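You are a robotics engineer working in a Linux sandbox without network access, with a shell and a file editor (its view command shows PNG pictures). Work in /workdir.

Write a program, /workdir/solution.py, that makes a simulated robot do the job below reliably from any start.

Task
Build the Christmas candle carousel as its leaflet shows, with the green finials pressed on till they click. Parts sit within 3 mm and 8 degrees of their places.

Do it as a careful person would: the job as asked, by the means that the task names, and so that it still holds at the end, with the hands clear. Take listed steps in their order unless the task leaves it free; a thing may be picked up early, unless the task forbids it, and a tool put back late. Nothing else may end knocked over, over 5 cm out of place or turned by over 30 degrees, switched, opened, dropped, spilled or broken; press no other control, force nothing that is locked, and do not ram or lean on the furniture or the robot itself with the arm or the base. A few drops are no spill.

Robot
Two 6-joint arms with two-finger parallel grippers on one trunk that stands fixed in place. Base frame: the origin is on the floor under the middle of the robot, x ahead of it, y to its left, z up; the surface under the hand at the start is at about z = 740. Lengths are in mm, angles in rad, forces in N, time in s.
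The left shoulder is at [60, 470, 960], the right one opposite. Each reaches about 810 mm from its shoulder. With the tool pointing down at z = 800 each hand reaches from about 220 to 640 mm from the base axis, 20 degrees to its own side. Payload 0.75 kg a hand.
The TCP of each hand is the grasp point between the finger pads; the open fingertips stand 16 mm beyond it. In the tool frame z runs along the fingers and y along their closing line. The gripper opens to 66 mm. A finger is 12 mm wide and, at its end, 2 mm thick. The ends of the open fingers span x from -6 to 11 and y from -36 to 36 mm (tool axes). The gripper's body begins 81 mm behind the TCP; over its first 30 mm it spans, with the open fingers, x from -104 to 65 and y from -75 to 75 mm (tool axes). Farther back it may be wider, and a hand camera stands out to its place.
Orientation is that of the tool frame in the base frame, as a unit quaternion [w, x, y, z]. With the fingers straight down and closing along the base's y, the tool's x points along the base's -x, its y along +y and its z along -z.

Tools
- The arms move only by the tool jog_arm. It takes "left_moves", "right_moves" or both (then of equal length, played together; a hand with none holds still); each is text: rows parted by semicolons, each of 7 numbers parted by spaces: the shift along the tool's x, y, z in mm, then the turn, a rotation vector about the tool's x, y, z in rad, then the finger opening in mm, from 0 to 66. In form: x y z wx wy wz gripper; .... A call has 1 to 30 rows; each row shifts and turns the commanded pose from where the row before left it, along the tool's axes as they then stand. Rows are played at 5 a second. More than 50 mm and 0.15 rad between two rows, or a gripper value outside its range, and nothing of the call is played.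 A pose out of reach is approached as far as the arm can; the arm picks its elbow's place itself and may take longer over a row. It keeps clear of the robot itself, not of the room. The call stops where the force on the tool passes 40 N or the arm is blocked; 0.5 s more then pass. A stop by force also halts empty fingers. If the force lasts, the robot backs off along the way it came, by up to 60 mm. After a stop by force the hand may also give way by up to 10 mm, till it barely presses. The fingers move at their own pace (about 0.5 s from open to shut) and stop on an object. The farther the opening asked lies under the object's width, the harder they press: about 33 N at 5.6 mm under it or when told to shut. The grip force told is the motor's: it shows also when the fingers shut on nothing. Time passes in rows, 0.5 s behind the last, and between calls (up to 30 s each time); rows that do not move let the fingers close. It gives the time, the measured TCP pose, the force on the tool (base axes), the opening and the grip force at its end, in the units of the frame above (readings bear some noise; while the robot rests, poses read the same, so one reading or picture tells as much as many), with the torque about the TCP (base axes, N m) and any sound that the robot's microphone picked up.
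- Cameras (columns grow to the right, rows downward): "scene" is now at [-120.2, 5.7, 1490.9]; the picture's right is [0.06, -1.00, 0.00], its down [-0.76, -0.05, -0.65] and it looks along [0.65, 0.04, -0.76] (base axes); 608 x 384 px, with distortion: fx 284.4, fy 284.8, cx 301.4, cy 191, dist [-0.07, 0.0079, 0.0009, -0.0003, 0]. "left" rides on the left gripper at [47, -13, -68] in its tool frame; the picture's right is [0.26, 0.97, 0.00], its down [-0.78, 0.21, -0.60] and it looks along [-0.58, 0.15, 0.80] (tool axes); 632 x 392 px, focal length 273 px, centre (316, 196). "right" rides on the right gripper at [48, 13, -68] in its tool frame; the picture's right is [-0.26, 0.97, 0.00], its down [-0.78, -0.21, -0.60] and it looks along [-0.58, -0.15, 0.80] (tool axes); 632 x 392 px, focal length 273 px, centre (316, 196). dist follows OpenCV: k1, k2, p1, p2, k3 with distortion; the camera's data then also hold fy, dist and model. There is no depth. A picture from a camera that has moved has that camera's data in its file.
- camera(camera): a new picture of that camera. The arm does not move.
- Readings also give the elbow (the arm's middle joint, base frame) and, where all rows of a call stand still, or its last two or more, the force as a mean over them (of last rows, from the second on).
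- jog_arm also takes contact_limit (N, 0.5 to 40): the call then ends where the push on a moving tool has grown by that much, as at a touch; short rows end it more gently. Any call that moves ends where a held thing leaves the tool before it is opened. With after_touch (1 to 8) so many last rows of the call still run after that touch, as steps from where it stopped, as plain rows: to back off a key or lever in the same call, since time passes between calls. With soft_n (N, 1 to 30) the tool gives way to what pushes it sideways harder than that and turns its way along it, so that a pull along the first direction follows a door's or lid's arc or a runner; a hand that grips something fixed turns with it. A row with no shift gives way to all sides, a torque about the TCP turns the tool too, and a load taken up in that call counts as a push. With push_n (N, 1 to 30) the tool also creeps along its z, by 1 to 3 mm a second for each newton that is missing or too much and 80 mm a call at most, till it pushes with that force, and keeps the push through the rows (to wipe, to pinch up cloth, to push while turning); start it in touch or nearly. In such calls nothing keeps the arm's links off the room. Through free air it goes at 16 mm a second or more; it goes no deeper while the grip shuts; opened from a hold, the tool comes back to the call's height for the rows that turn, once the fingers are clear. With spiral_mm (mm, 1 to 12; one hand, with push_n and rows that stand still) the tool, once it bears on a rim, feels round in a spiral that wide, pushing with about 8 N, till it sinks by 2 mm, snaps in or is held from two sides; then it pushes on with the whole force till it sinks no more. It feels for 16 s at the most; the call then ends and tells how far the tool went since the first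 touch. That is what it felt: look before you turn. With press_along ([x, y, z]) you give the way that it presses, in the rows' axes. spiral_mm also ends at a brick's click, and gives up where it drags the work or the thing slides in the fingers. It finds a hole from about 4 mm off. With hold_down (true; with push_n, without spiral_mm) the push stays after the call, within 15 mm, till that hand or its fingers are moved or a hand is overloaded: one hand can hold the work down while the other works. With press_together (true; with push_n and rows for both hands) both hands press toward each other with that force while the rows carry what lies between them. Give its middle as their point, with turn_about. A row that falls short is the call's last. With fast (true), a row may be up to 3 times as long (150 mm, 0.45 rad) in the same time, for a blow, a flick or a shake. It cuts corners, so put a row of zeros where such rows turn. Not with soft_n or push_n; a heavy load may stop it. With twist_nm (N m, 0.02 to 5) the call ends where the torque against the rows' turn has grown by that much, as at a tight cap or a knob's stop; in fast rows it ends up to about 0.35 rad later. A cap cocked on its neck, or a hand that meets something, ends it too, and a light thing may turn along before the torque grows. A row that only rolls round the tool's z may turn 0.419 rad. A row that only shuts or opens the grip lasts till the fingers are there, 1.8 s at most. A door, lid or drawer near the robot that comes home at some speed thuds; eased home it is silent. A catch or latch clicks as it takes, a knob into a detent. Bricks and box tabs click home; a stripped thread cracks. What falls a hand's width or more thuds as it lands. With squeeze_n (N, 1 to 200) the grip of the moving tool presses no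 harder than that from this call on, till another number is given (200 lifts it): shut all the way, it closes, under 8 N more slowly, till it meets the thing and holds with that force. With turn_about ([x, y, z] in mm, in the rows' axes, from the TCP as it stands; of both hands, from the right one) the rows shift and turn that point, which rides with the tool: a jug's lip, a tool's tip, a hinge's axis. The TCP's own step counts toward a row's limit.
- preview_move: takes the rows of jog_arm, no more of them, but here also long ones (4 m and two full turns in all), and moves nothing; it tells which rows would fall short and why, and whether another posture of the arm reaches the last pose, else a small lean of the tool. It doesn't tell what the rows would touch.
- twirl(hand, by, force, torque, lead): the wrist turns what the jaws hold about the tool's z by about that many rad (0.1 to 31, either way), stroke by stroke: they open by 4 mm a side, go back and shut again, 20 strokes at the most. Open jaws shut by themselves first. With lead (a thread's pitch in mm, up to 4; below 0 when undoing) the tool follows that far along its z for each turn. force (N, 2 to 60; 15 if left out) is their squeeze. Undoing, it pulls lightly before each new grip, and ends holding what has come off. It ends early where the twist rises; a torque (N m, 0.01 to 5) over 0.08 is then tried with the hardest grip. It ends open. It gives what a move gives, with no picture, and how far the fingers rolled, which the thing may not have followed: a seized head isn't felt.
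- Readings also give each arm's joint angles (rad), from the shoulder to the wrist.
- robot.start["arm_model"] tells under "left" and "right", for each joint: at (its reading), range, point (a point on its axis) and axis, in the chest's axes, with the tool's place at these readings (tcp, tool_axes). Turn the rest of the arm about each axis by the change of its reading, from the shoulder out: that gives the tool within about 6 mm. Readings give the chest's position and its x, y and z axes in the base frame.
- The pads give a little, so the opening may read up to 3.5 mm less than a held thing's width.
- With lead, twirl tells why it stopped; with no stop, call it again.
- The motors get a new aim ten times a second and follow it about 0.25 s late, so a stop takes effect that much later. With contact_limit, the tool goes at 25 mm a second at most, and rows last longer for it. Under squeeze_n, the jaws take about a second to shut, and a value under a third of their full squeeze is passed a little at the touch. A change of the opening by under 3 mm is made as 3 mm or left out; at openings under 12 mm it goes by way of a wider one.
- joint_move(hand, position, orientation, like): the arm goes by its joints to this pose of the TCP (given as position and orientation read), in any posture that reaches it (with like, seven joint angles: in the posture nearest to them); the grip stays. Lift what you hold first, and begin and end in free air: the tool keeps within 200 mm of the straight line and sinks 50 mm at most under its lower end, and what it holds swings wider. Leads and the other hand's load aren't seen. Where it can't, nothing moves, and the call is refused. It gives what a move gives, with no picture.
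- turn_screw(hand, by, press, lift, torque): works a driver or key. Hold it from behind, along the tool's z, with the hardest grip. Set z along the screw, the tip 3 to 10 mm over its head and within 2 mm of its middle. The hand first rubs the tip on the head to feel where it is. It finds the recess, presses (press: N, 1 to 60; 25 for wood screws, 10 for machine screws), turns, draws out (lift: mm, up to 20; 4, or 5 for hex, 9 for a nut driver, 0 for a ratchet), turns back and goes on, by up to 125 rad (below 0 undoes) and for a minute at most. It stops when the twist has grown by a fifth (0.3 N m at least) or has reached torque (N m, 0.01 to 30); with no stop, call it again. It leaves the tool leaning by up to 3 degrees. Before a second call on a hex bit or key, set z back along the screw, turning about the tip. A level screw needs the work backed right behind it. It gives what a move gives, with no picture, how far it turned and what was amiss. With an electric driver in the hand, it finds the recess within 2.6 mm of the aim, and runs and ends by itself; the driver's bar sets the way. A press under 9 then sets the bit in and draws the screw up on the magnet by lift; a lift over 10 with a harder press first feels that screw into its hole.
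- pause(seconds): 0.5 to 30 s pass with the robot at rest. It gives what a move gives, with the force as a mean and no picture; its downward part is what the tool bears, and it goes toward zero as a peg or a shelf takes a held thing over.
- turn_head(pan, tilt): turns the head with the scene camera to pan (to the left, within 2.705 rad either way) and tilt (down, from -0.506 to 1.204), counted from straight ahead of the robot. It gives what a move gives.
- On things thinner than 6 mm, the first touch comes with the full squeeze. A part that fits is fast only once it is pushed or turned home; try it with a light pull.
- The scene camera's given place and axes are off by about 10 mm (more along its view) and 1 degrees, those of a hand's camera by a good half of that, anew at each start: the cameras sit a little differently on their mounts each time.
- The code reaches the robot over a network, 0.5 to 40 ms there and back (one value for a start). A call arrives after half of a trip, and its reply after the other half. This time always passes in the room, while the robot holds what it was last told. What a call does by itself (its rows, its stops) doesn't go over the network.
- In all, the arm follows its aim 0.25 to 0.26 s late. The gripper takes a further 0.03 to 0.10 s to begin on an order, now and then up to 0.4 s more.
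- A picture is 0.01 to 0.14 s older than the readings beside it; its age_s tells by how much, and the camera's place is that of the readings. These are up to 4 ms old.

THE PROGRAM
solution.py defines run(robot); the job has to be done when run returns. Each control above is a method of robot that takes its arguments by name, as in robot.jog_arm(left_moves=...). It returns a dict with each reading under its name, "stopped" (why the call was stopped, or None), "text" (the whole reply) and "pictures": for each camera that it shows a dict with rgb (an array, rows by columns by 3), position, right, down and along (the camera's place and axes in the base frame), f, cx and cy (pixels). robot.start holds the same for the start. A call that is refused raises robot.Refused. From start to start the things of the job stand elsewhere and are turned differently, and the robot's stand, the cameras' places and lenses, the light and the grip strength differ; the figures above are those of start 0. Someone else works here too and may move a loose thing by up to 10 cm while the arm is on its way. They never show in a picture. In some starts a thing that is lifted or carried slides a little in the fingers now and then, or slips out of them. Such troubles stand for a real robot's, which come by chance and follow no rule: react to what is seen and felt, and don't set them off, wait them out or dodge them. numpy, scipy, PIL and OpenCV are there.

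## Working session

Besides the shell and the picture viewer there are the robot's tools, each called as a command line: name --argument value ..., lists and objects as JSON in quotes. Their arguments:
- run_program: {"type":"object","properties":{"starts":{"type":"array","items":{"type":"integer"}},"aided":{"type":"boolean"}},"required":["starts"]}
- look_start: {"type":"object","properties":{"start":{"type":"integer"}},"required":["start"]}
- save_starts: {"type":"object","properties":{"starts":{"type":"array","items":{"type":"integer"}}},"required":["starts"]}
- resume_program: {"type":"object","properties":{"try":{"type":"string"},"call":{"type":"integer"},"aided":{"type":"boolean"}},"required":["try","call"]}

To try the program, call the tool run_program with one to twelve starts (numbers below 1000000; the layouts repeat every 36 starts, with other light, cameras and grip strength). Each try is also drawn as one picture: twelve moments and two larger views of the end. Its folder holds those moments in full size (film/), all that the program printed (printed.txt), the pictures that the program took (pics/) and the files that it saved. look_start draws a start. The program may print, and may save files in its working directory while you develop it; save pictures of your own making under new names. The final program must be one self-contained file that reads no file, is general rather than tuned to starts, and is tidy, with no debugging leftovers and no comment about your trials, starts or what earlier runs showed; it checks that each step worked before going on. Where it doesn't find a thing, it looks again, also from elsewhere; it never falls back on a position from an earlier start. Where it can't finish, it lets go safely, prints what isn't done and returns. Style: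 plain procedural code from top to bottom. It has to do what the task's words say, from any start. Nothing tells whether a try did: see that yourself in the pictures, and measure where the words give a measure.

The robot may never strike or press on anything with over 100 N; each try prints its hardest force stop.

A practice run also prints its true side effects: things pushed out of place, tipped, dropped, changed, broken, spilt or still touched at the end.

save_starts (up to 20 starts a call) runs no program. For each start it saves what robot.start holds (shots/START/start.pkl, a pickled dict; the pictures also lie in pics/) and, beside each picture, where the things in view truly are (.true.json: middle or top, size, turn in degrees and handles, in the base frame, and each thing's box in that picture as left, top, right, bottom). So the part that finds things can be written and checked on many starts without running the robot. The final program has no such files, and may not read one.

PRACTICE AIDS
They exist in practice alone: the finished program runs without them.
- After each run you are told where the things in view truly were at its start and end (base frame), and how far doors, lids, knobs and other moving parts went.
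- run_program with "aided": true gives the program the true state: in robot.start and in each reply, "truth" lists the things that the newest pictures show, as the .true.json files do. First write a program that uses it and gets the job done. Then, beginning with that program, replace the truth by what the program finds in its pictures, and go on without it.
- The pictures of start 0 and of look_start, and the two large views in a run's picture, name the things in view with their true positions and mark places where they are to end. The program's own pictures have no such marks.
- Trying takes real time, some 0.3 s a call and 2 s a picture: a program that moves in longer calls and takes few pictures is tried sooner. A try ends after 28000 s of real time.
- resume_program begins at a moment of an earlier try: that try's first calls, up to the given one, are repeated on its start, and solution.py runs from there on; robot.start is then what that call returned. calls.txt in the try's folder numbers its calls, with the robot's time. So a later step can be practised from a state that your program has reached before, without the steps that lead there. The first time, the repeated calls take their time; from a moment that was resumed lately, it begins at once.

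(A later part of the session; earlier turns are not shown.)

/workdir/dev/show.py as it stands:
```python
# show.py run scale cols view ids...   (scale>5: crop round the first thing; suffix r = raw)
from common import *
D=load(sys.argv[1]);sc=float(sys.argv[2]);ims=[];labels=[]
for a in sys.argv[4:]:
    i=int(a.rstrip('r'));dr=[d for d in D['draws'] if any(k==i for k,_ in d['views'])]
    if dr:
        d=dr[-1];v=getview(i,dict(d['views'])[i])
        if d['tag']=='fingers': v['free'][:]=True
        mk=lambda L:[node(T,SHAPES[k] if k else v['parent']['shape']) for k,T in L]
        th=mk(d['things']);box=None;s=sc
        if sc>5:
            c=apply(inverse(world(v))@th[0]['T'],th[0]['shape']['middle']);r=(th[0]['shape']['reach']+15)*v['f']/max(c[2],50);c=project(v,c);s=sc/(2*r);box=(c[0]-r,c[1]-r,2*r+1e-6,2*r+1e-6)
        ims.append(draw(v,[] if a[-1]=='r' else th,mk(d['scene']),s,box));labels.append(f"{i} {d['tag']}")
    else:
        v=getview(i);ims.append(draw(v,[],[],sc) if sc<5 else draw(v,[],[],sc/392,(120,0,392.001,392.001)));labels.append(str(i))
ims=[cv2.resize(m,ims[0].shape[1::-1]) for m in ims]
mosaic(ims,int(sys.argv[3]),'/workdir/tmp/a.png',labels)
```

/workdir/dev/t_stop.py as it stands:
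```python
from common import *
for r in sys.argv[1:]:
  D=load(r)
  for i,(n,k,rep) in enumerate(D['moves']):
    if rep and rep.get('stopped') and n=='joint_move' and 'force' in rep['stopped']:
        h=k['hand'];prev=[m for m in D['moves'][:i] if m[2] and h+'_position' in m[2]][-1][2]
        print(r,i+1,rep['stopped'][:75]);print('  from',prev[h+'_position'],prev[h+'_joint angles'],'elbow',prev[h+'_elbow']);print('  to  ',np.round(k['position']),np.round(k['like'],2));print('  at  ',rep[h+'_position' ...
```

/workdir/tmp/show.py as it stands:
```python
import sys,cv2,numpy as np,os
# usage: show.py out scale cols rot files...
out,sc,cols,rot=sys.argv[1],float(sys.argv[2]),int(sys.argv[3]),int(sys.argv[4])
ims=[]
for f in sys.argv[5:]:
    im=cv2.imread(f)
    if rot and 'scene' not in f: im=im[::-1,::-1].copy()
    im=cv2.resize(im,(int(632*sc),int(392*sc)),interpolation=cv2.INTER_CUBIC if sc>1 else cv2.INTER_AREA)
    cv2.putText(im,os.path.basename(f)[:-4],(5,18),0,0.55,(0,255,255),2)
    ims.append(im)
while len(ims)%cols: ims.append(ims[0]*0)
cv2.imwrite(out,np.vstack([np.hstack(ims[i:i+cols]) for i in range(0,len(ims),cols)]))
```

run_program --starts '[256,292,307,206,207,208,209,210,211,212,216,217]'

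```text
start 256: the program ran to its end; ended at 1454 s after 1081 calls; force stops 1, the hardest at 40 N; side effects: none; picture: runs/031_start256/film.png
truly, at the start (base frame, mm): turned pillar middle [586.0, 286.0, 811.0], turned -90.0 degrees; carousel candle middle [532.0, 286.0, 782.0], turned -90.0 degrees; turned pillar middle [586.0, 232.0, 811.0], turned -90.0 degrees; carousel candle middle [532.0, 232.0, 782.0], turned -90.0 degrees; turned pillar middle [586.0, 178.0, 811.0], turned -90.0 degrees; carousel candle middle [532.0, 178.0, 782.0], turned -90.0 degrees; turned pillar middle [586.0, 124.0, 811.0], turned -90.0 degrees; carousel candle middle [532.0, 124.0, 782.0], turned -90.0 degrees; carol singer middle [505.0, 349.0, 749.0], turned 1.0 degrees; carol singer middle [488.0, 266.0, 783.0], turned 13.0 degrees; carol singer middle [458.0, 117.0, 783.0], turned 76.0 degrees; carousel platform middle [572.0, -256.0, 831.0], turned -88.0 degrees; red top cross middle [378.0, -316.0, 769.0], turned 29.0 degrees; wooden rotor middle [581.0, -455.0, 776.0], turned -175.0 degrees; green finial middle [461.0, 372.0, 748.0], turned -180.0 degrees; green finial middle [436.0, 251.0, 766.0], turned -101.0 degrees
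truly, at the end (base frame, mm): turned pillar middle [475.0, 28.0, 826.0], turned -117.0 degrees; carousel candle middle [532.0, 286.0, 782.0], turned -90.0 degrees; turned pillar middle [431.0, -66.0, 826.0], turned -156.0 degrees; carousel candle middle [532.0, 232.0, 782.0], turned -90.0 degrees; turned pillar middle [569.0, -16.0, 826.0], turned 174.0 degrees; carousel candle middle [532.0, 178.0, 782.0], turned -90.0 degrees; turned pillar middle [525.0, -110.0, 826.0], turned -125.0 degrees; carousel candle middle [532.0, 124.0, 782.0], turned -90.0 degrees; carol singer middle [482.0, -15.0, 805.0], turned -103.0 degrees; carol singer middle [487.0, -69.0, 805.0], turned 60.0 degrees; carol singer middle [531.0, -38.0, 805.0], turned 148.0 degrees; carousel platform middle [500.0, -41.0, 846.0], turned -25.0 degrees; red top cross middle [500.0, -41.0, 884.0], turned -25.0 degrees; wooden rotor middle [581.0, -455.0, 776.0], turned -175.0 degrees; green finial middle [431.0, -66.0, 894.0], turned 163.0 degrees; green finial middle [569.0, -16.0, 894.0], turned 95.0 degrees
Stopped because there is no way to set a finial.
Not done: finial, 3 of 4 in place.
Not done: candle, 0 of 4 in place.
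Not done: rotor, 0 of 1 in place.
[c1081 v278] END calls 1081 robot s 1454.30 real 2160.66 cpu 338.62

start 292: the program ran to its end; ended at 1432 s after 1086 calls; force stops 0; side effects: none; picture: runs/031_start292/film.png
truly, at the start (base frame, mm): turned pillar middle [586.0, 286.0, 811.0], turned -90.0 degrees; carousel candle middle [532.0, 286.0, 782.0], turned -90.0 degrees; turned pillar middle [586.0, 232.0, 811.0], turned -90.0 degrees; carousel candle middle [532.0, 232.0, 782.0], turned -90.0 degrees; turned pillar middle [586.0, 178.0, 811.0], turned -90.0 degrees; carousel candle middle [532.0, 178.0, 782.0], turned -90.0 degrees; turned pillar middle [586.0, 124.0, 811.0], turned -90.0 degrees; carousel candle middle [532.0, 124.0, 782.0], turned -90.0 degrees; carol singer middle [505.0, 348.0, 749.0], turned 1.0 degrees; carol singer middle [488.0, 266.0, 783.0], turned 12.0 degrees; carol singer middle [458.0, 117.0, 783.0], turned 76.0 degrees; carousel platform middle [572.0, -256.0, 831.0], turned -88.0 degrees; red top cross middle [378.0, -316.0, 769.0], turned 29.0 degrees; wooden rotor middle [581.0, -455.0, 776.0], turned -175.0 degrees; green finial middle [461.0, 371.0, 748.0], turned -180.0 degrees; green finial middle [436.0, 251.0, 766.0], turned -101.0 degrees
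truly, at the end (base frame, mm): turned pillar middle [475.0, 28.0, 826.0], turned -120.0 degrees; carousel candle middle [533.0, 285.0, 782.0], turned -90.0 degrees; turned pillar middle [431.0, -66.0, 827.0], turned -158.0 degrees; carousel candle middle [533.0, 231.0, 782.0], turned -90.0 degrees; turned pillar middle [569.0, -17.0, 826.0], turned 171.0 degrees; carousel candle middle [532.0, 177.0, 782.0], turned -90.0 degrees; turned pillar middle [524.0, -111.0, 826.0], turned -126.0 degrees; carousel candle middle [532.0, 123.0, 782.0], turned -90.0 degrees; carol singer middle [483.0, -16.0, 805.0], turned -162.0 degrees; carol singer middle [486.0, -70.0, 805.0], turned 62.0 degrees; carol singer middle [531.0, -40.0, 805.0], turned 146.0 degrees; carousel platform middle [500.0, -42.0, 846.0], turned -27.0 degrees; red top cross middle [500.0, -41.0, 884.0], turned -26.0 degrees; wooden rotor middle [581.0, -455.0, 776.0], turned -175.0 degrees; green finial middle [431.0, -66.0, 894.0], turned 165.0 degrees; green finial middle [569.0, -17.0, 894.0], turned 99.0 degrees
Stopped because there is no way to set a finial.
Not done: finial, 3 of 4 in place.
Not done: candle, 0 of 4 in place.
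Not done: rotor, 0 of 1 in place.
[c1086 v278] END calls 1086 robot s 1432.30 real 2089.72 cpu 327.58

start 307: the program ran to its end; ended at 1555 s after 1204 calls; force stops 1, the hardest at 40 N; side effects: none; picture: runs/031_start307/film.png
truly, at the start (base frame, mm): turned pillar middle [567.0, 271.0, 811.0], turned -94.0 degrees; carousel candle middle [513.0, 274.0, 782.0], turned -94.0 degrees; turned pillar middle [564.0, 217.0, 811.0], turned -94.0 degrees; carousel candle middle [510.0, 220.0, 782.0], turned -94.0 degrees; turned pillar middle [560.0, 163.0, 811.0], turned -94.0 degrees; carousel candle middle [507.0, 166.0, 782.0], turned -94.0 degrees; turned pillar middle [557.0, 109.0, 811.0], turned -94.0 degrees; carousel candle middle [503.0, 113.0, 782.0], turned -94.0 degrees; carol singer middle [426.0, 177.0, 783.0], turned 82.0 degrees; carol singer middle [594.0, 106.0, 765.0], turned 151.0 degrees; carol singer middle [404.0, 215.0, 783.0], turned 155.0 degrees; carousel platform middle [555.0, -239.0, 831.0], turned -86.0 degrees; red top cross middle [374.0, -333.0, 769.0], turned -21.0 degrees; wooden rotor middle [557.0, -441.0, 776.0], turned 8.0 degrees; green finial middle [303.0, 353.0, 748.0], turned 154.0 degrees; green finial middle [434.0, 101.0, 766.0], turned 81.0 degrees
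truly, at the end (base frame, mm): turned pillar middle [380.0, -20.0, 826.0], turned -131.0 degrees; carousel candle middle [411.0, 35.0, 796.0], turned -146.0 degrees; turned pillar middle [474.0, 24.0, 826.0], turned -156.0 degrees; carousel candle middle [369.0, -84.0, 796.0], turned -163.0 degrees; turned pillar middle [424.0, -114.0, 826.0], turned -147.0 degrees; carousel candle middle [487.0, -126.0, 796.0], turned -51.0 degrees; turned pillar middle [519.0, -70.0, 826.0], turned -81.0 degrees; carousel candle middle [530.0, -7.0, 796.0], turned 175.0 degrees; carol singer middle [480.0, -48.0, 805.0], turned -93.0 degrees; carol singer middle [436.0, -17.0, 805.0], turned 140.0 degrees; carol singer middle [432.0, -71.0, 805.0], turned 63.0 degrees; carousel platform middle [449.0, -45.0, 846.0], turned -35.0 degrees; red top cross middle [450.0, -44.0, 884.0], turned -65.0 degrees; wooden rotor middle [449.0, -45.0, 933.0], turned 71.0 degrees; green finial middle [424.0, -114.0, 894.0], turned -179.0 degrees; green finial middle [519.0, -70.0, 894.0], turned 136.0 degrees
[c1204 v320] END calls 1204 robot s 1554.70 real 2388.53 cpu 335.92

start 206: the program ran to its end; ended at 309 s after 247 calls; force stops 0; side effects: none; picture: runs/031_start206/film.png
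truly, at the start (base frame, mm): turned pillar middle [486.0, 336.0, 811.0], turned -90.0 degrees; carousel candle middle [432.0, 336.0, 782.0], turned -90.0 degrees; turned pillar middle [486.0, 282.0, 811.0], turned -90.0 degrees; carousel candle middle [432.0, 282.0, 782.0], turned -90.0 degrees; turned pillar middle [486.0, 228.0, 811.0], turned -90.0 degrees; carousel candle middle [432.0, 228.0, 782.0], turned -90.0 degrees; turned pillar middle [486.0, 174.0, 811.0], turned -90.0 degrees; carousel candle middle [432.0, 174.0, 782.0], turned -90.0 degrees; carol singer middle [360.0, 116.0, 749.0], turned 165.0 degrees; carol singer middle [391.0, 328.0, 783.0], turned 55.0 degrees; carol singer middle [363.0, 178.0, 783.0], turned 145.0 degrees; carousel platform middle [494.0, -210.0, 831.0], turned -91.0 degrees; red top cross middle [324.0, -227.0, 769.0], turned -91.0 degrees; wooden rotor middle [458.0, -347.0, 776.0], turned -91.0 degrees; green finial middle [265.0, 353.0, 748.0], turned 126.0 degrees; green finial middle [460.0, 132.0, 748.0], turned -127.0 degrees
truly, at the end (base frame, mm): turned pillar middle [486.0, 336.0, 811.0], turned -90.0 degrees; carousel candle middle [432.0, 336.0, 782.0], turned -90.0 degrees; turned pillar middle [486.0, 282.0, 811.0], turned -90.0 degrees; carousel candle middle [432.0, 282.0, 782.0], turned -90.0 degrees; turned pillar middle [486.0, 228.0, 811.0], turned -90.0 degrees; carousel candle middle [432.0, 228.0, 782.0], turned -90.0 degrees; turned pillar middle [486.0, 174.0, 811.0], turned -90.0 degrees; carousel candle middle [432.0, 174.0, 782.0], turned -90.0 degrees; carol singer middle [360.0, 116.0, 749.0], turned 165.0 degrees; carol singer middle [391.0, 328.0, 783.0], turned 55.0 degrees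; carol singer middle [363.0, 178.0, 783.0], turned 145.0 degrees; carousel platform middle [494.0, -210.0, 831.0], turned -91.0 degrees; red top cross middle [324.0, -227.0, 769.0], turned -91.0 degrees; wooden rotor middle [458.0, -347.0, 776.0], turned -91.0 degrees; green finial middle [265.0, 353.0, 748.0], turned 126.0 degrees; green finial middle [460.0, 132.0, 748.0], turned -127.0 degrees
Stopped because the boards are not to be seen from the hands.
Not done: platform, 0 of 1 in place.
Not done: singer, 0 of 3 in place.
Not done: pillar, 0 of 4 in place.
Not done: cross, 0 of 1 in place.
Not done: finial, 0 of 4 in place.
Not done: candle, 0 of 4 in place.
Not done: rotor, 0 of 1 in place.
[c247 v73] END calls 247 robot s 309.30 real 486.64 cpu 59.15

start 207: the program ran to its end; ended at 1581 s after 1211 calls; force stops 0; side effects: none; picture: runs/031_start207/film.png
truly, at the start (base frame, mm): turned pillar middle [486.0, 336.0, 811.0], turned -90.0 degrees; carousel candle middle [432.0, 336.0, 782.0], turned -90.0 degrees; turned pillar middle [486.0, 282.0, 811.0], turned -90.0 degrees; carousel candle middle [432.0, 282.0, 782.0], turned -90.0 degrees; turned pillar middle [486.0, 228.0, 811.0], turned -90.0 degrees; carousel candle middle [432.0, 228.0, 782.0], turned -90.0 degrees; turned pillar middle [486.0, 174.0, 811.0], turned -90.0 degrees; carousel candle middle [432.0, 174.0, 782.0], turned -90.0 degrees; carol singer middle [468.0, 401.0, 749.0], turned -175.0 degrees; carol singer middle [322.0, 213.0, 783.0], turned 65.0 degrees; carol singer middle [402.0, 404.0, 749.0], turned 176.0 degrees; carousel platform middle [489.0, -208.0, 831.0], turned -90.0 degrees; red top cross middle [295.0, -240.0, 769.0], turned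 95.0 degrees; wooden rotor middle [454.0, -346.0, 776.0], turned -90.0 degrees; green finial middle [273.0, 373.0, 748.0], turned 53.0 degrees; green finial middle [324.0, 282.0, 770.0], turned -90.0 degrees
truly, at the end (base frame, mm): turned pillar middle [468.0, -12.0, 826.0], turned -112.0 degrees; carousel candle middle [357.0, 89.0, 796.0], turned -96.0 degrees; turned pillar middle [327.0, 32.0, 826.0], turned -161.0 degrees; carousel candle middle [477.0, 51.0, 796.0], turned -130.0 degrees; turned pillar middle [420.0, 80.0, 826.0], turned -155.0 degrees; carousel candle middle [318.0, -30.0, 796.0], turned -105.0 degrees; turned pillar middle [375.0, -60.0, 826.0], turned -115.0 degrees; carousel candle middle [438.0, -69.0, 796.0], turned 50.0 degrees; carol singer middle [385.0, 38.0, 805.0], turned -60.0 degrees; carol singer middle [429.0, 8.0, 805.0], turned -135.0 degrees; carol singer middle [380.0, -16.0, 805.0], turned 145.0 degrees; carousel platform middle [398.0, 10.0, 846.0], turned -34.0 degrees; red top cross middle [397.0, 10.0, 884.0], turned 27.0 degrees; wooden rotor middle [398.0, 10.0, 933.0], turned -20.0 degrees; green finial middle [327.0, 32.0, 894.0], turned 102.0 degrees; green finial middle [468.0, -12.0, 894.0], turned 175.0 degrees
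[c1211 v367] END calls 1211 robot s 1580.90 real 2522.17 cpu 313.91

start 208: the program ran to its end; ended at 1421 s after 1131 calls; force stops 0; side effects: none; picture: runs/031_start208/film.png
truly, at the start (base frame, mm): turned pillar middle [486.0, 336.0, 811.0], turned -90.0 degrees; carousel candle middle [432.0, 336.0, 782.0], turned -90.0 degrees; turned pillar middle [486.0, 282.0, 811.0], turned -90.0 degrees; carousel candle middle [432.0, 282.0, 782.0], turned -90.0 degrees; turned pillar middle [486.0, 228.0, 811.0], turned -90.0 degrees; carousel candle middle [432.0, 228.0, 782.0], turned -90.0 degrees; turned pillar middle [486.0, 174.0, 811.0], turned -90.0 degrees; carousel candle middle [432.0, 174.0, 782.0], turned -90.0 degrees; carol singer middle [378.0, 309.0, 783.0], turned -90.0 degrees; carol singer middle [378.0, 255.0, 783.0], turned -90.0 degrees; carol singer middle [377.0, 219.0, 783.0], turned 93.0 degrees; carousel platform middle [494.0, -199.0, 831.0], turned -85.0 degrees; red top cross middle [287.0, -237.0, 769.0], turned -47.0 degrees; wooden rotor middle [509.0, -371.0, 777.0], turned -137.0 degrees; green finial middle [353.0, 429.0, 748.0], turned 90.0 degrees; green finial middle [400.0, 150.0, 766.0], turned -177.0 degrees
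truly, at the end (base frame, mm): turned pillar middle [326.0, 26.0, 826.0], turned -166.0 degrees; carousel candle middle [356.0, 83.0, 796.0], turned -166.0 degrees; turned pillar middle [419.0, 74.0, 827.0], turned -155.0 degrees; carousel candle middle [318.0, -37.0, 796.0], turned -93.0 degrees; turned pillar middle [375.0, -67.0, 827.0], turned -113.0 degrees; carousel candle middle [475.0, 45.0, 796.0], turned 91.0 degrees; turned pillar middle [467.0, -18.0, 826.0], turned 157.0 degrees; carousel candle middle [438.0, -75.0, 796.0], turned -13.0 degrees; carol singer middle [381.0, 30.0, 805.0], turned 148.0 degrees; carol singer middle [382.0, -23.0, 805.0], turned -133.0 degrees; carol singer middle [428.0, 4.0, 805.0], turned -97.0 degrees; carousel platform middle [397.0, 4.0, 846.0], turned -29.0 degrees; red top cross middle [397.0, 4.0, 884.0], turned -62.0 degrees; wooden rotor middle [397.0, 4.0, 933.0], turned -104.0 degrees; green finial middle [326.0, 26.0, 894.0], turned 145.0 degrees; green finial middle [467.0, -18.0, 894.0], turned 123.0 degrees
[c1131 v316] END calls 1131 robot s 1421.20 real 2253.73 cpu 263.75

start 209: the program ran to its end; ended at 1278 s after 1015 calls; force stops 0; side effects: none; picture: runs/031_start209/film.png
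truly, at the start (base frame, mm): turned pillar middle [586.0, 336.0, 811.0], turned -90.0 degrees; carousel candle middle [532.0, 336.0, 782.0], turned -90.0 degrees; turned pillar middle [586.0, 282.0, 811.0], turned -90.0 degrees; carousel candle middle [532.0, 282.0, 782.0], turned -90.0 degrees; turned pillar middle [586.0, 228.0, 811.0], turned -90.0 degrees; carousel candle middle [532.0, 228.0, 782.0], turned -90.0 degrees; turned pillar middle [586.0, 174.0, 811.0], turned -90.0 degrees; carousel candle middle [532.0, 174.0, 782.0], turned -90.0 degrees; carol singer middle [479.0, 160.0, 783.0], turned -35.0 degrees; carol singer middle [474.0, 265.0, 783.0], turned 81.0 degrees; carol singer middle [623.0, 358.0, 765.0], turned -37.0 degrees; carousel platform middle [603.0, -212.0, 831.0], turned -88.0 degrees; red top cross middle [434.0, -237.0, 769.0], turned -88.0 degrees; wooden rotor middle [573.0, -351.0, 776.0], turned -88.0 degrees; green finial middle [363.0, 351.0, 748.0], turned 146.0 degrees; green finial middle [370.0, 288.0, 748.0], turned -156.0 degrees
truly, at the end (base frame, mm): turned pillar middle [425.0, 31.0, 827.0], turned -129.0 degrees; carousel candle middle [454.0, 88.0, 796.0], turned -93.0 degrees; turned pillar middle [518.0, 80.0, 826.0], turned -147.0 degrees; carousel candle middle [417.0, -32.0, 796.0], turned -101.0 degrees; turned pillar middle [474.0, -61.0, 826.0], turned -129.0 degrees; carousel candle middle [575.0, 51.0, 796.0], turned 141.0 degrees; turned pillar middle [566.0, -12.0, 827.0], turned 175.0 degrees; carousel candle middle [537.0, -70.0, 796.0], turned -9.0 degrees; carol singer middle [494.0, -21.0, 805.0], turned -67.0 degrees; carol singer middle [524.0, 24.0, 805.0], turned -67.0 degrees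; carol singer middle [471.0, 27.0, 805.0], turned 4.0 degrees; carousel platform middle [496.0, 10.0, 846.0], turned -125.0 degrees; red top cross middle [496.0, 9.0, 884.0], turned -152.0 degrees; wooden rotor middle [497.0, 10.0, 933.0], turned -20.0 degrees; green finial middle [518.0, 80.0, 894.0], turned 81.0 degrees; green finial middle [425.0, 31.0, 894.0], turned -121.0 degrees
[c1015 v276] END calls 1015 robot s 1278.50 real 2016.87 cpu 247.36

start 210: the program ran to its end; ended at 1292 s after 1028 calls; force stops 1, the hardest at 40 N; side effects: none; picture: runs/031_start210/film.png
truly, at the start (base frame, mm): turned pillar middle [536.0, 286.0, 811.0], turned -90.0 degrees; carousel candle middle [482.0, 286.0, 782.0], turned -90.0 degrees; turned pillar middle [536.0, 232.0, 811.0], turned -90.0 degrees; carousel candle middle [482.0, 232.0, 782.0], turned -90.0 degrees; turned pillar middle [536.0, 178.0, 811.0], turned -90.0 degrees; carousel candle middle [482.0, 178.0, 782.0], turned -90.0 degrees; turned pillar middle [536.0, 124.0, 811.0], turned -90.0 degrees; carousel candle middle [482.0, 124.0, 782.0], turned -90.0 degrees; carol singer middle [450.0, 213.0, 783.0], turned -144.0 degrees; carol singer middle [385.0, 145.0, 783.0], turned 66.0 degrees; carol singer middle [361.0, 103.0, 783.0], turned -13.0 degrees; carousel platform middle [530.0, -260.0, 831.0], turned -90.0 degrees; red top cross middle [360.0, -281.0, 769.0], turned -90.0 degrees; wooden rotor middle [496.0, -398.0, 776.0], turned -90.0 degrees; green finial middle [307.0, 316.0, 748.0], turned 160.0 degrees; green finial middle [560.0, 78.0, 748.0], turned -109.0 degrees
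truly, at the end (base frame, mm): turned pillar middle [379.0, -17.0, 826.0], turned -128.0 degrees; carousel candle middle [410.0, 40.0, 796.0], turned -131.0 degrees; turned pillar middle [472.0, 29.0, 826.0], turned -152.0 degrees; carousel candle middle [369.0, -80.0, 796.0], turned -101.0 degrees; turned pillar middle [425.0, -110.0, 826.0], turned -151.0 degrees; carousel candle middle [528.0, -1.0, 796.0], turned 136.0 degrees; turned pillar middle [518.0, -64.0, 826.0], turned 148.0 degrees; carousel candle middle [488.0, -120.0, 796.0], turned -20.0 degrees; carol singer middle [436.0, -13.0, 805.0], turned 90.0 degrees; carol singer middle [431.0, -66.0, 805.0], turned 115.0 degrees; carol singer middle [480.0, -44.0, 805.0], turned 11.0 degrees; carousel platform middle [449.0, -41.0, 846.0], turned -35.0 degrees; red top cross middle [448.0, -40.0, 884.0], turned -154.0 degrees; wooden rotor middle [449.0, -41.0, 933.0], turned -20.0 degrees; green finial middle [379.0, -17.0, 894.0], turned 142.0 degrees; green finial middle [518.0, -64.0, 894.0], turned 24.0 degrees
[c1028 v274] END calls 1028 robot s 1291.80 real 1926.98 cpu 219.77

start 211: the program ran to its end; ended at 1419 s after 1106 calls; force stops 0; side effects: none; picture: runs/031_start211/film.png
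truly, at the start (base frame, mm): turned pillar middle [536.0, 336.0, 811.0], turned -90.0 degrees; carousel candle middle [482.0, 336.0, 782.0], turned -90.0 degrees; turned pillar middle [536.0, 282.0, 811.0], turned -90.0 degrees; carousel candle middle [482.0, 282.0, 782.0], turned -90.0 degrees; turned pillar middle [536.0, 228.0, 811.0], turned -90.0 degrees; carousel candle middle [482.0, 228.0, 782.0], turned -90.0 degrees; turned pillar middle [536.0, 174.0, 811.0], turned -90.0 degrees; carousel candle middle [482.0, 174.0, 782.0], turned -90.0 degrees; carol singer middle [382.0, 229.0, 783.0], turned 58.0 degrees; carol singer middle [410.0, 308.0, 783.0], turned 20.0 degrees; carol singer middle [566.0, 114.0, 749.0], turned 0.0 degrees; carousel platform middle [541.0, -225.0, 831.0], turned -89.0 degrees; red top cross middle [371.0, -249.0, 769.0], turned -89.0 degrees; wooden rotor middle [413.0, -419.0, 776.0], turned 168.0 degrees; green finial middle [310.0, 334.0, 748.0], turned 132.0 degrees; green finial middle [338.0, 234.0, 748.0], turned -173.0 degrees
truly, at the end (base frame, mm): turned pillar middle [377.0, 33.0, 826.0], turned -147.0 degrees; carousel candle middle [407.0, 90.0, 796.0], turned -123.0 degrees; turned pillar middle [470.0, 80.0, 826.0], turned -147.0 degrees; carousel candle middle [368.0, -30.0, 796.0], turned -93.0 degrees; turned pillar middle [424.0, -60.0, 826.0], turned -120.0 degrees; carousel candle middle [527.0, 50.0, 796.0], turned 133.0 degrees; turned pillar middle [517.0, -13.0, 826.0], turned 131.0 degrees; carousel candle middle [487.0, -69.0, 796.0], turned -2.0 degrees; carol singer middle [477.0, 8.0, 805.0], turned -120.0 degrees; carol singer middle [429.0, -15.0, 805.0], turned -37.0 degrees; carol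 singer middle [434.0, 38.0, 805.0], turned 8.0 degrees; carousel platform middle [447.0, 10.0, 846.0], turned -35.0 degrees; red top cross middle [447.0, 10.0, 884.0], turned -154.0 degrees; wooden rotor middle [447.0, 10.0, 933.0], turned -65.0 degrees; green finial middle [470.0, 80.0, 894.0], turned 45.0 degrees; green finial middle [377.0, 33.0, 894.0], turned -57.0 degrees
[c1106 v308] END calls 1106 robot s 1418.60 real 2215.87 cpu 278.70

start 212: the program ran to its end; ended at 1471 s after 1154 calls; force stops 1, the hardest at 40 N; side effects: none; picture: runs/031_start212/film.png
truly, at the start (base frame, mm): turned pillar middle [542.0, 325.0, 811.0], turned -90.0 degrees; carousel candle middle [488.0, 324.0, 782.0], turned -90.0 degrees; turned pillar middle [542.0, 271.0, 811.0], turned -90.0 degrees; carousel candle middle [488.0, 270.0, 782.0], turned -90.0 degrees; turned pillar middle [542.0, 217.0, 811.0], turned -90.0 degrees; carousel candle middle [488.0, 216.0, 782.0], turned -90.0 degrees; turned pillar middle [542.0, 163.0, 811.0], turned -90.0 degrees; carousel candle middle [488.0, 162.0, 782.0], turned -90.0 degrees; carol singer middle [446.0, 282.0, 783.0], turned 146.0 degrees; carol singer middle [438.0, 392.0, 749.0], turned -7.0 degrees; carol singer middle [406.0, 290.0, 783.0], turned -103.0 degrees; carousel platform middle [541.0, -193.0, 831.0], turned -87.0 degrees; red top cross middle [372.0, -221.0, 769.0], turned -87.0 degrees; wooden rotor middle [433.0, -401.0, 776.0], turned 44.0 degrees; green finial middle [299.0, 333.0, 748.0], turned 92.0 degrees; green finial middle [357.0, 249.0, 766.0], turned -167.0 degrees
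truly, at the end (base frame, mm): turned pillar middle [379.0, 35.0, 826.0], turned -125.0 degrees; carousel candle middle [411.0, 91.0, 796.0], turned -141.0 degrees; turned pillar middle [474.0, 78.0, 826.0], turned -151.0 degrees; carousel candle middle [529.0, 46.0, 796.0], turned 117.0 degrees; turned pillar middle [422.0, -59.0, 826.0], turned -119.0 degrees; carousel candle middle [368.0, -28.0, 796.0], turned -157.0 degrees; turned pillar middle [517.0, -17.0, 826.0], turned 135.0 degrees; carousel candle middle [485.0, -72.0, 796.0], turned 1.0 degrees; carol singer middle [477.0, 21.0, 805.0], turned 1.0 degrees; carol singer middle [424.0, 29.0, 805.0], turned -129.0 degrees; carol singer middle [443.0, -21.0, 805.0], turned -156.0 degrees; carousel platform middle [448.0, 10.0, 846.0], turned -129.0 degrees; red top cross middle [448.0, 10.0, 884.0], turned -156.0 degrees; wooden rotor middle [448.0, 9.0, 933.0], turned 157.0 degrees; green finial middle [474.0, 78.0, 894.0], turned 47.0 degrees; green finial middle [422.0, -59.0, 894.0], turned -162.0 degrees
[c1154 v339] END calls 1154 robot s 1471.40 real 2382.52 cpu 270.19

start 216: the program ran to its end; ended at 1378 s after 1089 calls; force stops 0; side effects: none; picture: runs/031_start216/film.png
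truly, at the start (base frame, mm): turned pillar middle [554.0, 435.0, 811.0], turned -87.0 degrees; carousel candle middle [500.0, 432.0, 782.0], turned -87.0 degrees; turned pillar middle [557.0, 381.0, 811.0], turned -87.0 degrees; carousel candle middle [503.0, 378.0, 782.0], turned -87.0 degrees; turned pillar middle [560.0, 327.0, 811.0], turned -87.0 degrees; carousel candle middle [506.0, 324.0, 782.0], turned -87.0 degrees; turned pillar middle [564.0, 273.0, 811.0], turned -87.0 degrees; carousel candle middle [510.0, 270.0, 782.0], turned -87.0 degrees; carol singer middle [464.0, 386.0, 783.0], turned -158.0 degrees; carol singer middle [428.0, 491.0, 749.0], turned 1.0 degrees; carol singer middle [382.0, 279.0, 783.0], turned -100.0 degrees; carousel platform middle [552.0, -131.0, 831.0], turned -95.0 degrees; red top cross middle [380.0, -135.0, 769.0], turned -95.0 degrees; wooden rotor middle [471.0, -308.0, 777.0], turned -90.0 degrees; green finial middle [316.0, 496.0, 748.0], turned 109.0 degrees; green finial middle [380.0, 248.0, 766.0], turned 85.0 degrees
truly, at the end (base frame, mm): turned pillar middle [379.0, 126.0, 826.0], turned -130.0 degrees; carousel candle middle [410.0, 183.0, 796.0], turned -162.0 degrees; turned pillar middle [473.0, 172.0, 826.0], turned -141.0 degrees; carousel candle middle [368.0, 64.0, 796.0], turned -50.0 degrees; turned pillar middle [423.0, 33.0, 826.0], turned -110.0 degrees; carousel candle middle [529.0, 140.0, 796.0], turned 124.0 degrees; turned pillar middle [518.0, 78.0, 826.0], turned -161.0 degrees; carousel candle middle [486.0, 22.0, 796.0], turned 3.0 degrees; carol singer middle [478.0, 113.0, 805.0], turned 20.0 degrees; carol singer middle [425.0, 123.0, 805.0], turned -56.0 degrees;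 carol singer middle [443.0, 72.0, 805.0], turned -139.0 degrees; carousel platform middle [449.0, 102.0, 846.0], turned -130.0 degrees; red top cross middle [449.0, 102.0, 884.0], turned -65.0 degrees; wooden rotor middle [449.0, 102.0, 933.0], turned 65.0 degrees; green finial middle [379.0, 126.0, 894.0], turned -131.0 degrees; green finial middle [518.0, 78.0, 894.0], turned 93.0 degrees
[c1089 v287] END calls 1089 robot s 1378.20 real 2104.99 cpu 245.18

start 217: the program ran to its end; ended at 240 s after 178 calls; force stops 2, the hardest at 42 N; side effects: none; picture: runs/031_start217/film.png
truly, at the start (base frame, mm): turned pillar middle [536.0, 436.0, 811.0], turned -90.0 degrees; carousel candle middle [482.0, 436.0, 782.0], turned -90.0 degrees; turned pillar middle [536.0, 382.0, 811.0], turned -90.0 degrees; carousel candle middle [482.0, 382.0, 782.0], turned -90.0 degrees; turned pillar middle [536.0, 328.0, 811.0], turned -90.0 degrees; carousel candle middle [482.0, 328.0, 782.0], turned -90.0 degrees; turned pillar middle [536.0, 274.0, 811.0], turned -90.0 degrees; carousel candle middle [482.0, 274.0, 782.0], turned -90.0 degrees; carol singer middle [575.0, 211.0, 749.0], turned -155.0 degrees; carol singer middle [320.0, 417.0, 749.0], turned 112.0 degrees; carol singer middle [568.0, 351.0, 765.0], turned -18.0 degrees; carousel platform middle [537.0, -99.0, 831.0], turned -84.0 degrees; red top cross middle [346.0, -179.0, 769.0], turned 10.0 degrees; wooden rotor middle [533.0, -294.0, 776.0], turned 172.0 degrees; green finial middle [327.0, 451.0, 748.0], turned 167.0 degrees; green finial middle [391.0, 339.0, 766.0], turned 85.0 degrees
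truly, at the end (base frame, mm): turned pillar middle [536.0, 436.0, 811.0], turned -90.0 degrees; carousel candle middle [482.0, 436.0, 782.0], turned -90.0 degrees; turned pillar middle [536.0, 382.0, 811.0], turned -90.0 degrees; carousel candle middle [482.0, 382.0, 782.0], turned -90.0 degrees; turned pillar middle [536.0, 328.0, 811.0], turned -90.0 degrees; carousel candle middle [482.0, 328.0, 782.0], turned -90.0 degrees; turned pillar middle [536.0, 274.0, 811.0], turned -90.0 degrees; carousel candle middle [482.0, 274.0, 782.0], turned -90.0 degrees; carol singer middle [575.0, 211.0, 749.0], turned -155.0 degrees; carol singer middle [320.0, 417.0, 749.0], turned 112.0 degrees; carousel platform middle [537.0, -99.0, 831.0], turned -84.0 degrees; red top cross middle [346.0, -179.0, 769.0], turned 10.0 degrees; wooden rotor middle [533.0, -294.0, 776.0], turned 172.0 degrees; green finial middle [327.0, 451.0, 748.0], turned 167.0 degrees; green finial middle [391.0, 339.0, 766.0], turned 85.0 degrees; green finial middle [464.0, 223.0, 748.0], turned -90.0 degrees
Stopped because the right arm was stopped on its way.
Not done: platform, 0 of 1 in place.
Not done: singer, 0 of 3 in place.
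Not done: pillar, 0 of 4 in place.
Not done: cross, 0 of 1 in place.
Not done: finial, 0 of 4 in place.
Not done: candle, 0 of 4 in place.
Not done: rotor, 0 of 1 in place.
[c178 v44] END calls 178 robot s 239.60 real 311.69 cpu 41.64
```

```bash
cd /workdir && cat > chk <<'EOF'
#!/bin/bash
cd /workdir/runs; grep 'HEARD\|TROUBLE\|STOPPED\|rescue\|clearing' $1_*/log.txt | grep -v 'HEARD snap$' | sed 's/.log.txt//;s/^..._start//;s/  */ /g' | cut -c1-130; for d in $1_*; do echo -n "${d#*start}:$(grep -c 'HEARD snap' $d/log.txt) "; done; echo; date
EOF
chmod +x chk; ./chk 031
```

```text
206:[c124 v36] TROUBLE in survey the boards are not to be seen from the hands
207:[c357 v90] clearing [('pillar', array([482., 338., 829.]))]
207:[c1018 v302] TROUBLE the candle does not go in
208:[c562 v148] JM STOPPED stopped (right hand): the held thing left the tool; the commanded pose is now the measured one [-0. 0.0
208:[c562 v148] TROUBLE the right arm was stopped on its way
211:[c480 v132] rescue finial [411. 118. 748.] [ inf 2.66 inf 2.57 1.75 inf 1.73]
211:[c759 v206] rescue finial [334. 236. 746.] [ inf 1.29 inf 3.27 1.29 2.84 inf]
212:[c907 v264] TROUBLE the candle does not go in
212:[c959 v279] TROUBLE the candle is not where it was
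217:[c98 v24] JM STOPPED stopped (right hand): the force on the tool passed its limit at 42 N (the readings are from after the sto
217:[c98 v24] TROUBLE in survey the right arm was stopped on its way
217:[c175 v44] JM STOPPED stopped (right hand): the force on the tool passed its limit at 40 N (the readings are from after the st
256:[c770 v198] clearing []
256:[c770 v198] TROUBLE there is no way to set a finial
256:[c801 v206] clearing []
256:[c801 v206] TROUBLE there is no way to set a finial
256:[c832 v214] clearing []
256:[c832 v214] TROUBLE there is no way to set a finial
256:[c863 v222] clearing []
256:[c863 v222] TROUBLE there is no way to set a finial
256:[c894 v230] clearing []
256:[c894 v230] TROUBLE there is no way to set a finial
256:[c925 v238] clearing []
256:[c925 v238] TROUBLE there is no way to set a finial
256:[c956 v246] clearing []
256:[c956 v246] TROUBLE there is no way to set a finial
256:[c987 v254] clearing []
256:[c987 v254] TROUBLE there is no way to set a finial
256:[c1018 v262] clearing []
256:[c1018 v262] TROUBLE there is no way to set a finial
256:[c1049 v270] clearing []
256:[c1049 v270] TROUBLE there is no way to set a finial
256:[c1080 v278] clearing []
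256:[c1080 v278] TROUBLE there is no way to set a finial
292:[c765 v198] clearing []
292:[c765 v198] TROUBLE there is no way to set a finial
292:[c797 v206] clearing []
292:[c797 v206] TROUBLE there is no way to set a finial
292:[c829 v214] clearing []
292:[c829 v214] TROUBLE there is no way to set a finial
292:[c861 v222] clearing []
292:[c861 v222] TROUBLE there is no way to set a finial
292:[c893 v230] clearing []
292:[c893 v230] TROUBLE there is no way to set a finial
292:[c925 v238] clearing []
292:[c925 v238] TROUBLE there is no way to set a finial
292:[c957 v246] clearing []
292:[c957 v246] TROUBLE there is no way to set a finial
292:[c989 v254] clearing []
292:[c989 v254] TROUBLE there is no way to set a finial
292:[c1021 v262] clearing []
292:[c1021 v262] TROUBLE there is no way to set a finial
292:[c1053 v270] clearing []
292:[c1053 v270] TROUBLE there is no way to set a finial
292:[c1085 v278] clearing []
292:[c1085 v278] TROUBLE there is no way to set a finial
307:[c310 v81] clearing [('pillar', array([557., 110., 830.]))]
307:[c733 v205] rescue finial [599. 190. 750.] [ inf 4.34 inf 1.54 inf 1.54 3.47]
307:[c823 v219] rescue finial [552. 310. 748.] [ inf inf inf 4.73 inf 4.72 inf]
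307:[c830 v220] TROUBLE the finial is not where it was
307:[c862 v228] rescue finial [549. 324. 747.] [ inf inf inf 2.98 inf 2.99 inf]
206:0 207:4 208:4 209:4 210:4 211:4 212:4 216:4 217:0 256:3 292:3 307:4 
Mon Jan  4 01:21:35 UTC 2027
```

```bash
cd /workdir && export OMP_NUM_THREADS=1; ./lg 31_206; ./lg 31_217 | cut -c1-160; cd dev; python3 t_stop.py 31_217; python3 show.py 31_206 1 2 0 27 28 30
```

```text
[c8 v1] mount left [3.99 -1.04 0.22 -3.48 7.76 -3.37] 0.59
[c47 v13] offsets left 12 4.86 [0. 0.62 -10.26 38.72 55.58 104.46] [433.59 16.18 758.]
[c51 v14] mount right [-0.9 1.57 -9.88 -4.14 -4.99 0.68] 0.53
[c87 v26] offsets right 12 5.17 [2.02 -2.89 3.18 30.29 -9.71 5.46] [431.72 14.94 758.]
[c124 v36] SAVE surveyed
[c124 v36] track rack [(0.24), (0.24)] [421.85 270.34 758.] by [0. 0. 0.]
[c124 v36] TROUBLE in survey the boards are not to be seen from the hands
[c131 v38] mount left [4.01 -1.05 0.19 -3.74 7.56 -3.41] 0.58
[c169 v50] offsets left 12 4.81 [-0. -0.87 -9.07 39.15 55.45 104.41] [433.4 16.55 758.]
[c173 v51] mount right [-0.86 1.65 -9.94 -3.62 -5.45 0.22] 0.51
[c209 v63] offsets right 12 5.26 [2.46 -1.9 3.05 30.38 -10.06 5.92] [431.38 15.14 758.]
[c246 v73] SAVE surveyed
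[c246 v73] track rack [(0.26), (0.22)] [421.47 270.59 758.] by [0. 0. 0.]
[c247 v73] END calls 247 robot s 309.30 real 486.64 cpu 59.15
[c247 v73] SAVE end
[c8 v1] mount left [3.1 -4.16 -6.66 -5.95 3.88 -3.66] 0.55
[c54 v13] offsets left 12 2.79 [-0. -2.34 -8.64 -14.11 48.93 -4.14] [476.57 106.84 740.]
[c59 v14] mount right [-2.37 3.91 -7.62 4.97 -0.76 -13.13] 0.52
[c98 v24] JM STOPPED stopped (right hand): the force on the tool passed its limit at 42 N (the readings are from after the stop); the commanded pose is now the 
[c98 v24] TROUBLE in survey the right arm was stopped on its way
[c106 v26] mount left [3.1 -4.19 -6.63 -6.11 3.91 -3.69] 0.55
[c152 v38] offsets left 12 3.30 [0. -0.3 -9.92 -14.14 48.94 -3.85] [476.83 106.49 740.]
[c157 v39] mount right [-2.39 3.93 -7.64 5.02 -0.6 -13.34] 0.50
[c175 v44] JM STOPPED stopped (right hand): the force on the tool passed its limit at 40 N (the readings are from after the stop); the commanded pose is now the
[c178 v44] END calls 178 robot s 239.60 real 311.69 cpu 41.64
[c178 v44] SAVE end
31_217 98 stopped (right hand): the force on the tool passed its limit at 42 N (the r
  from [340.5, 95.1, 860.1] [1.311, 1.107, 0.0, 0.555, -0.696, 1.377, 0.763] elbow [136.1, -185.0, 1040.9]
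  to   [342.  98. 976.] [ 1.31  0.9   0.    0.59 -0.7   1.38  0.76]
  at   [341.1, 97.1, 908.3] [1.311, 1.016, 0.0, 0.581, -0.695, 1.379, 0.764] elbow [134.0, -193.0, 1068.0] F [1.2, 6.7, 5.3]
31_217 175 stopped (right hand): the force on the tool passed its limit at 40 N (the r
  from [396.5, 67.0, 900.2] [1.18, 1.021, 0.0, 0.553, -0.572, 1.377, -0.946] elbow [168.9, -205.0, 1066.0]
  to   [ 396.   63. 1015.] [ 1.18  0.82  0.    0.59 -0.58  1.38 -0.95]
  at   [396.1, 67.5, 944.0] [1.18, 0.937, 0.0, 0.578, -0.569, 1.374, -0.946] elbow [166.0, -214.0, 1090.0] F [0.1, 6.3, 5.9]
```

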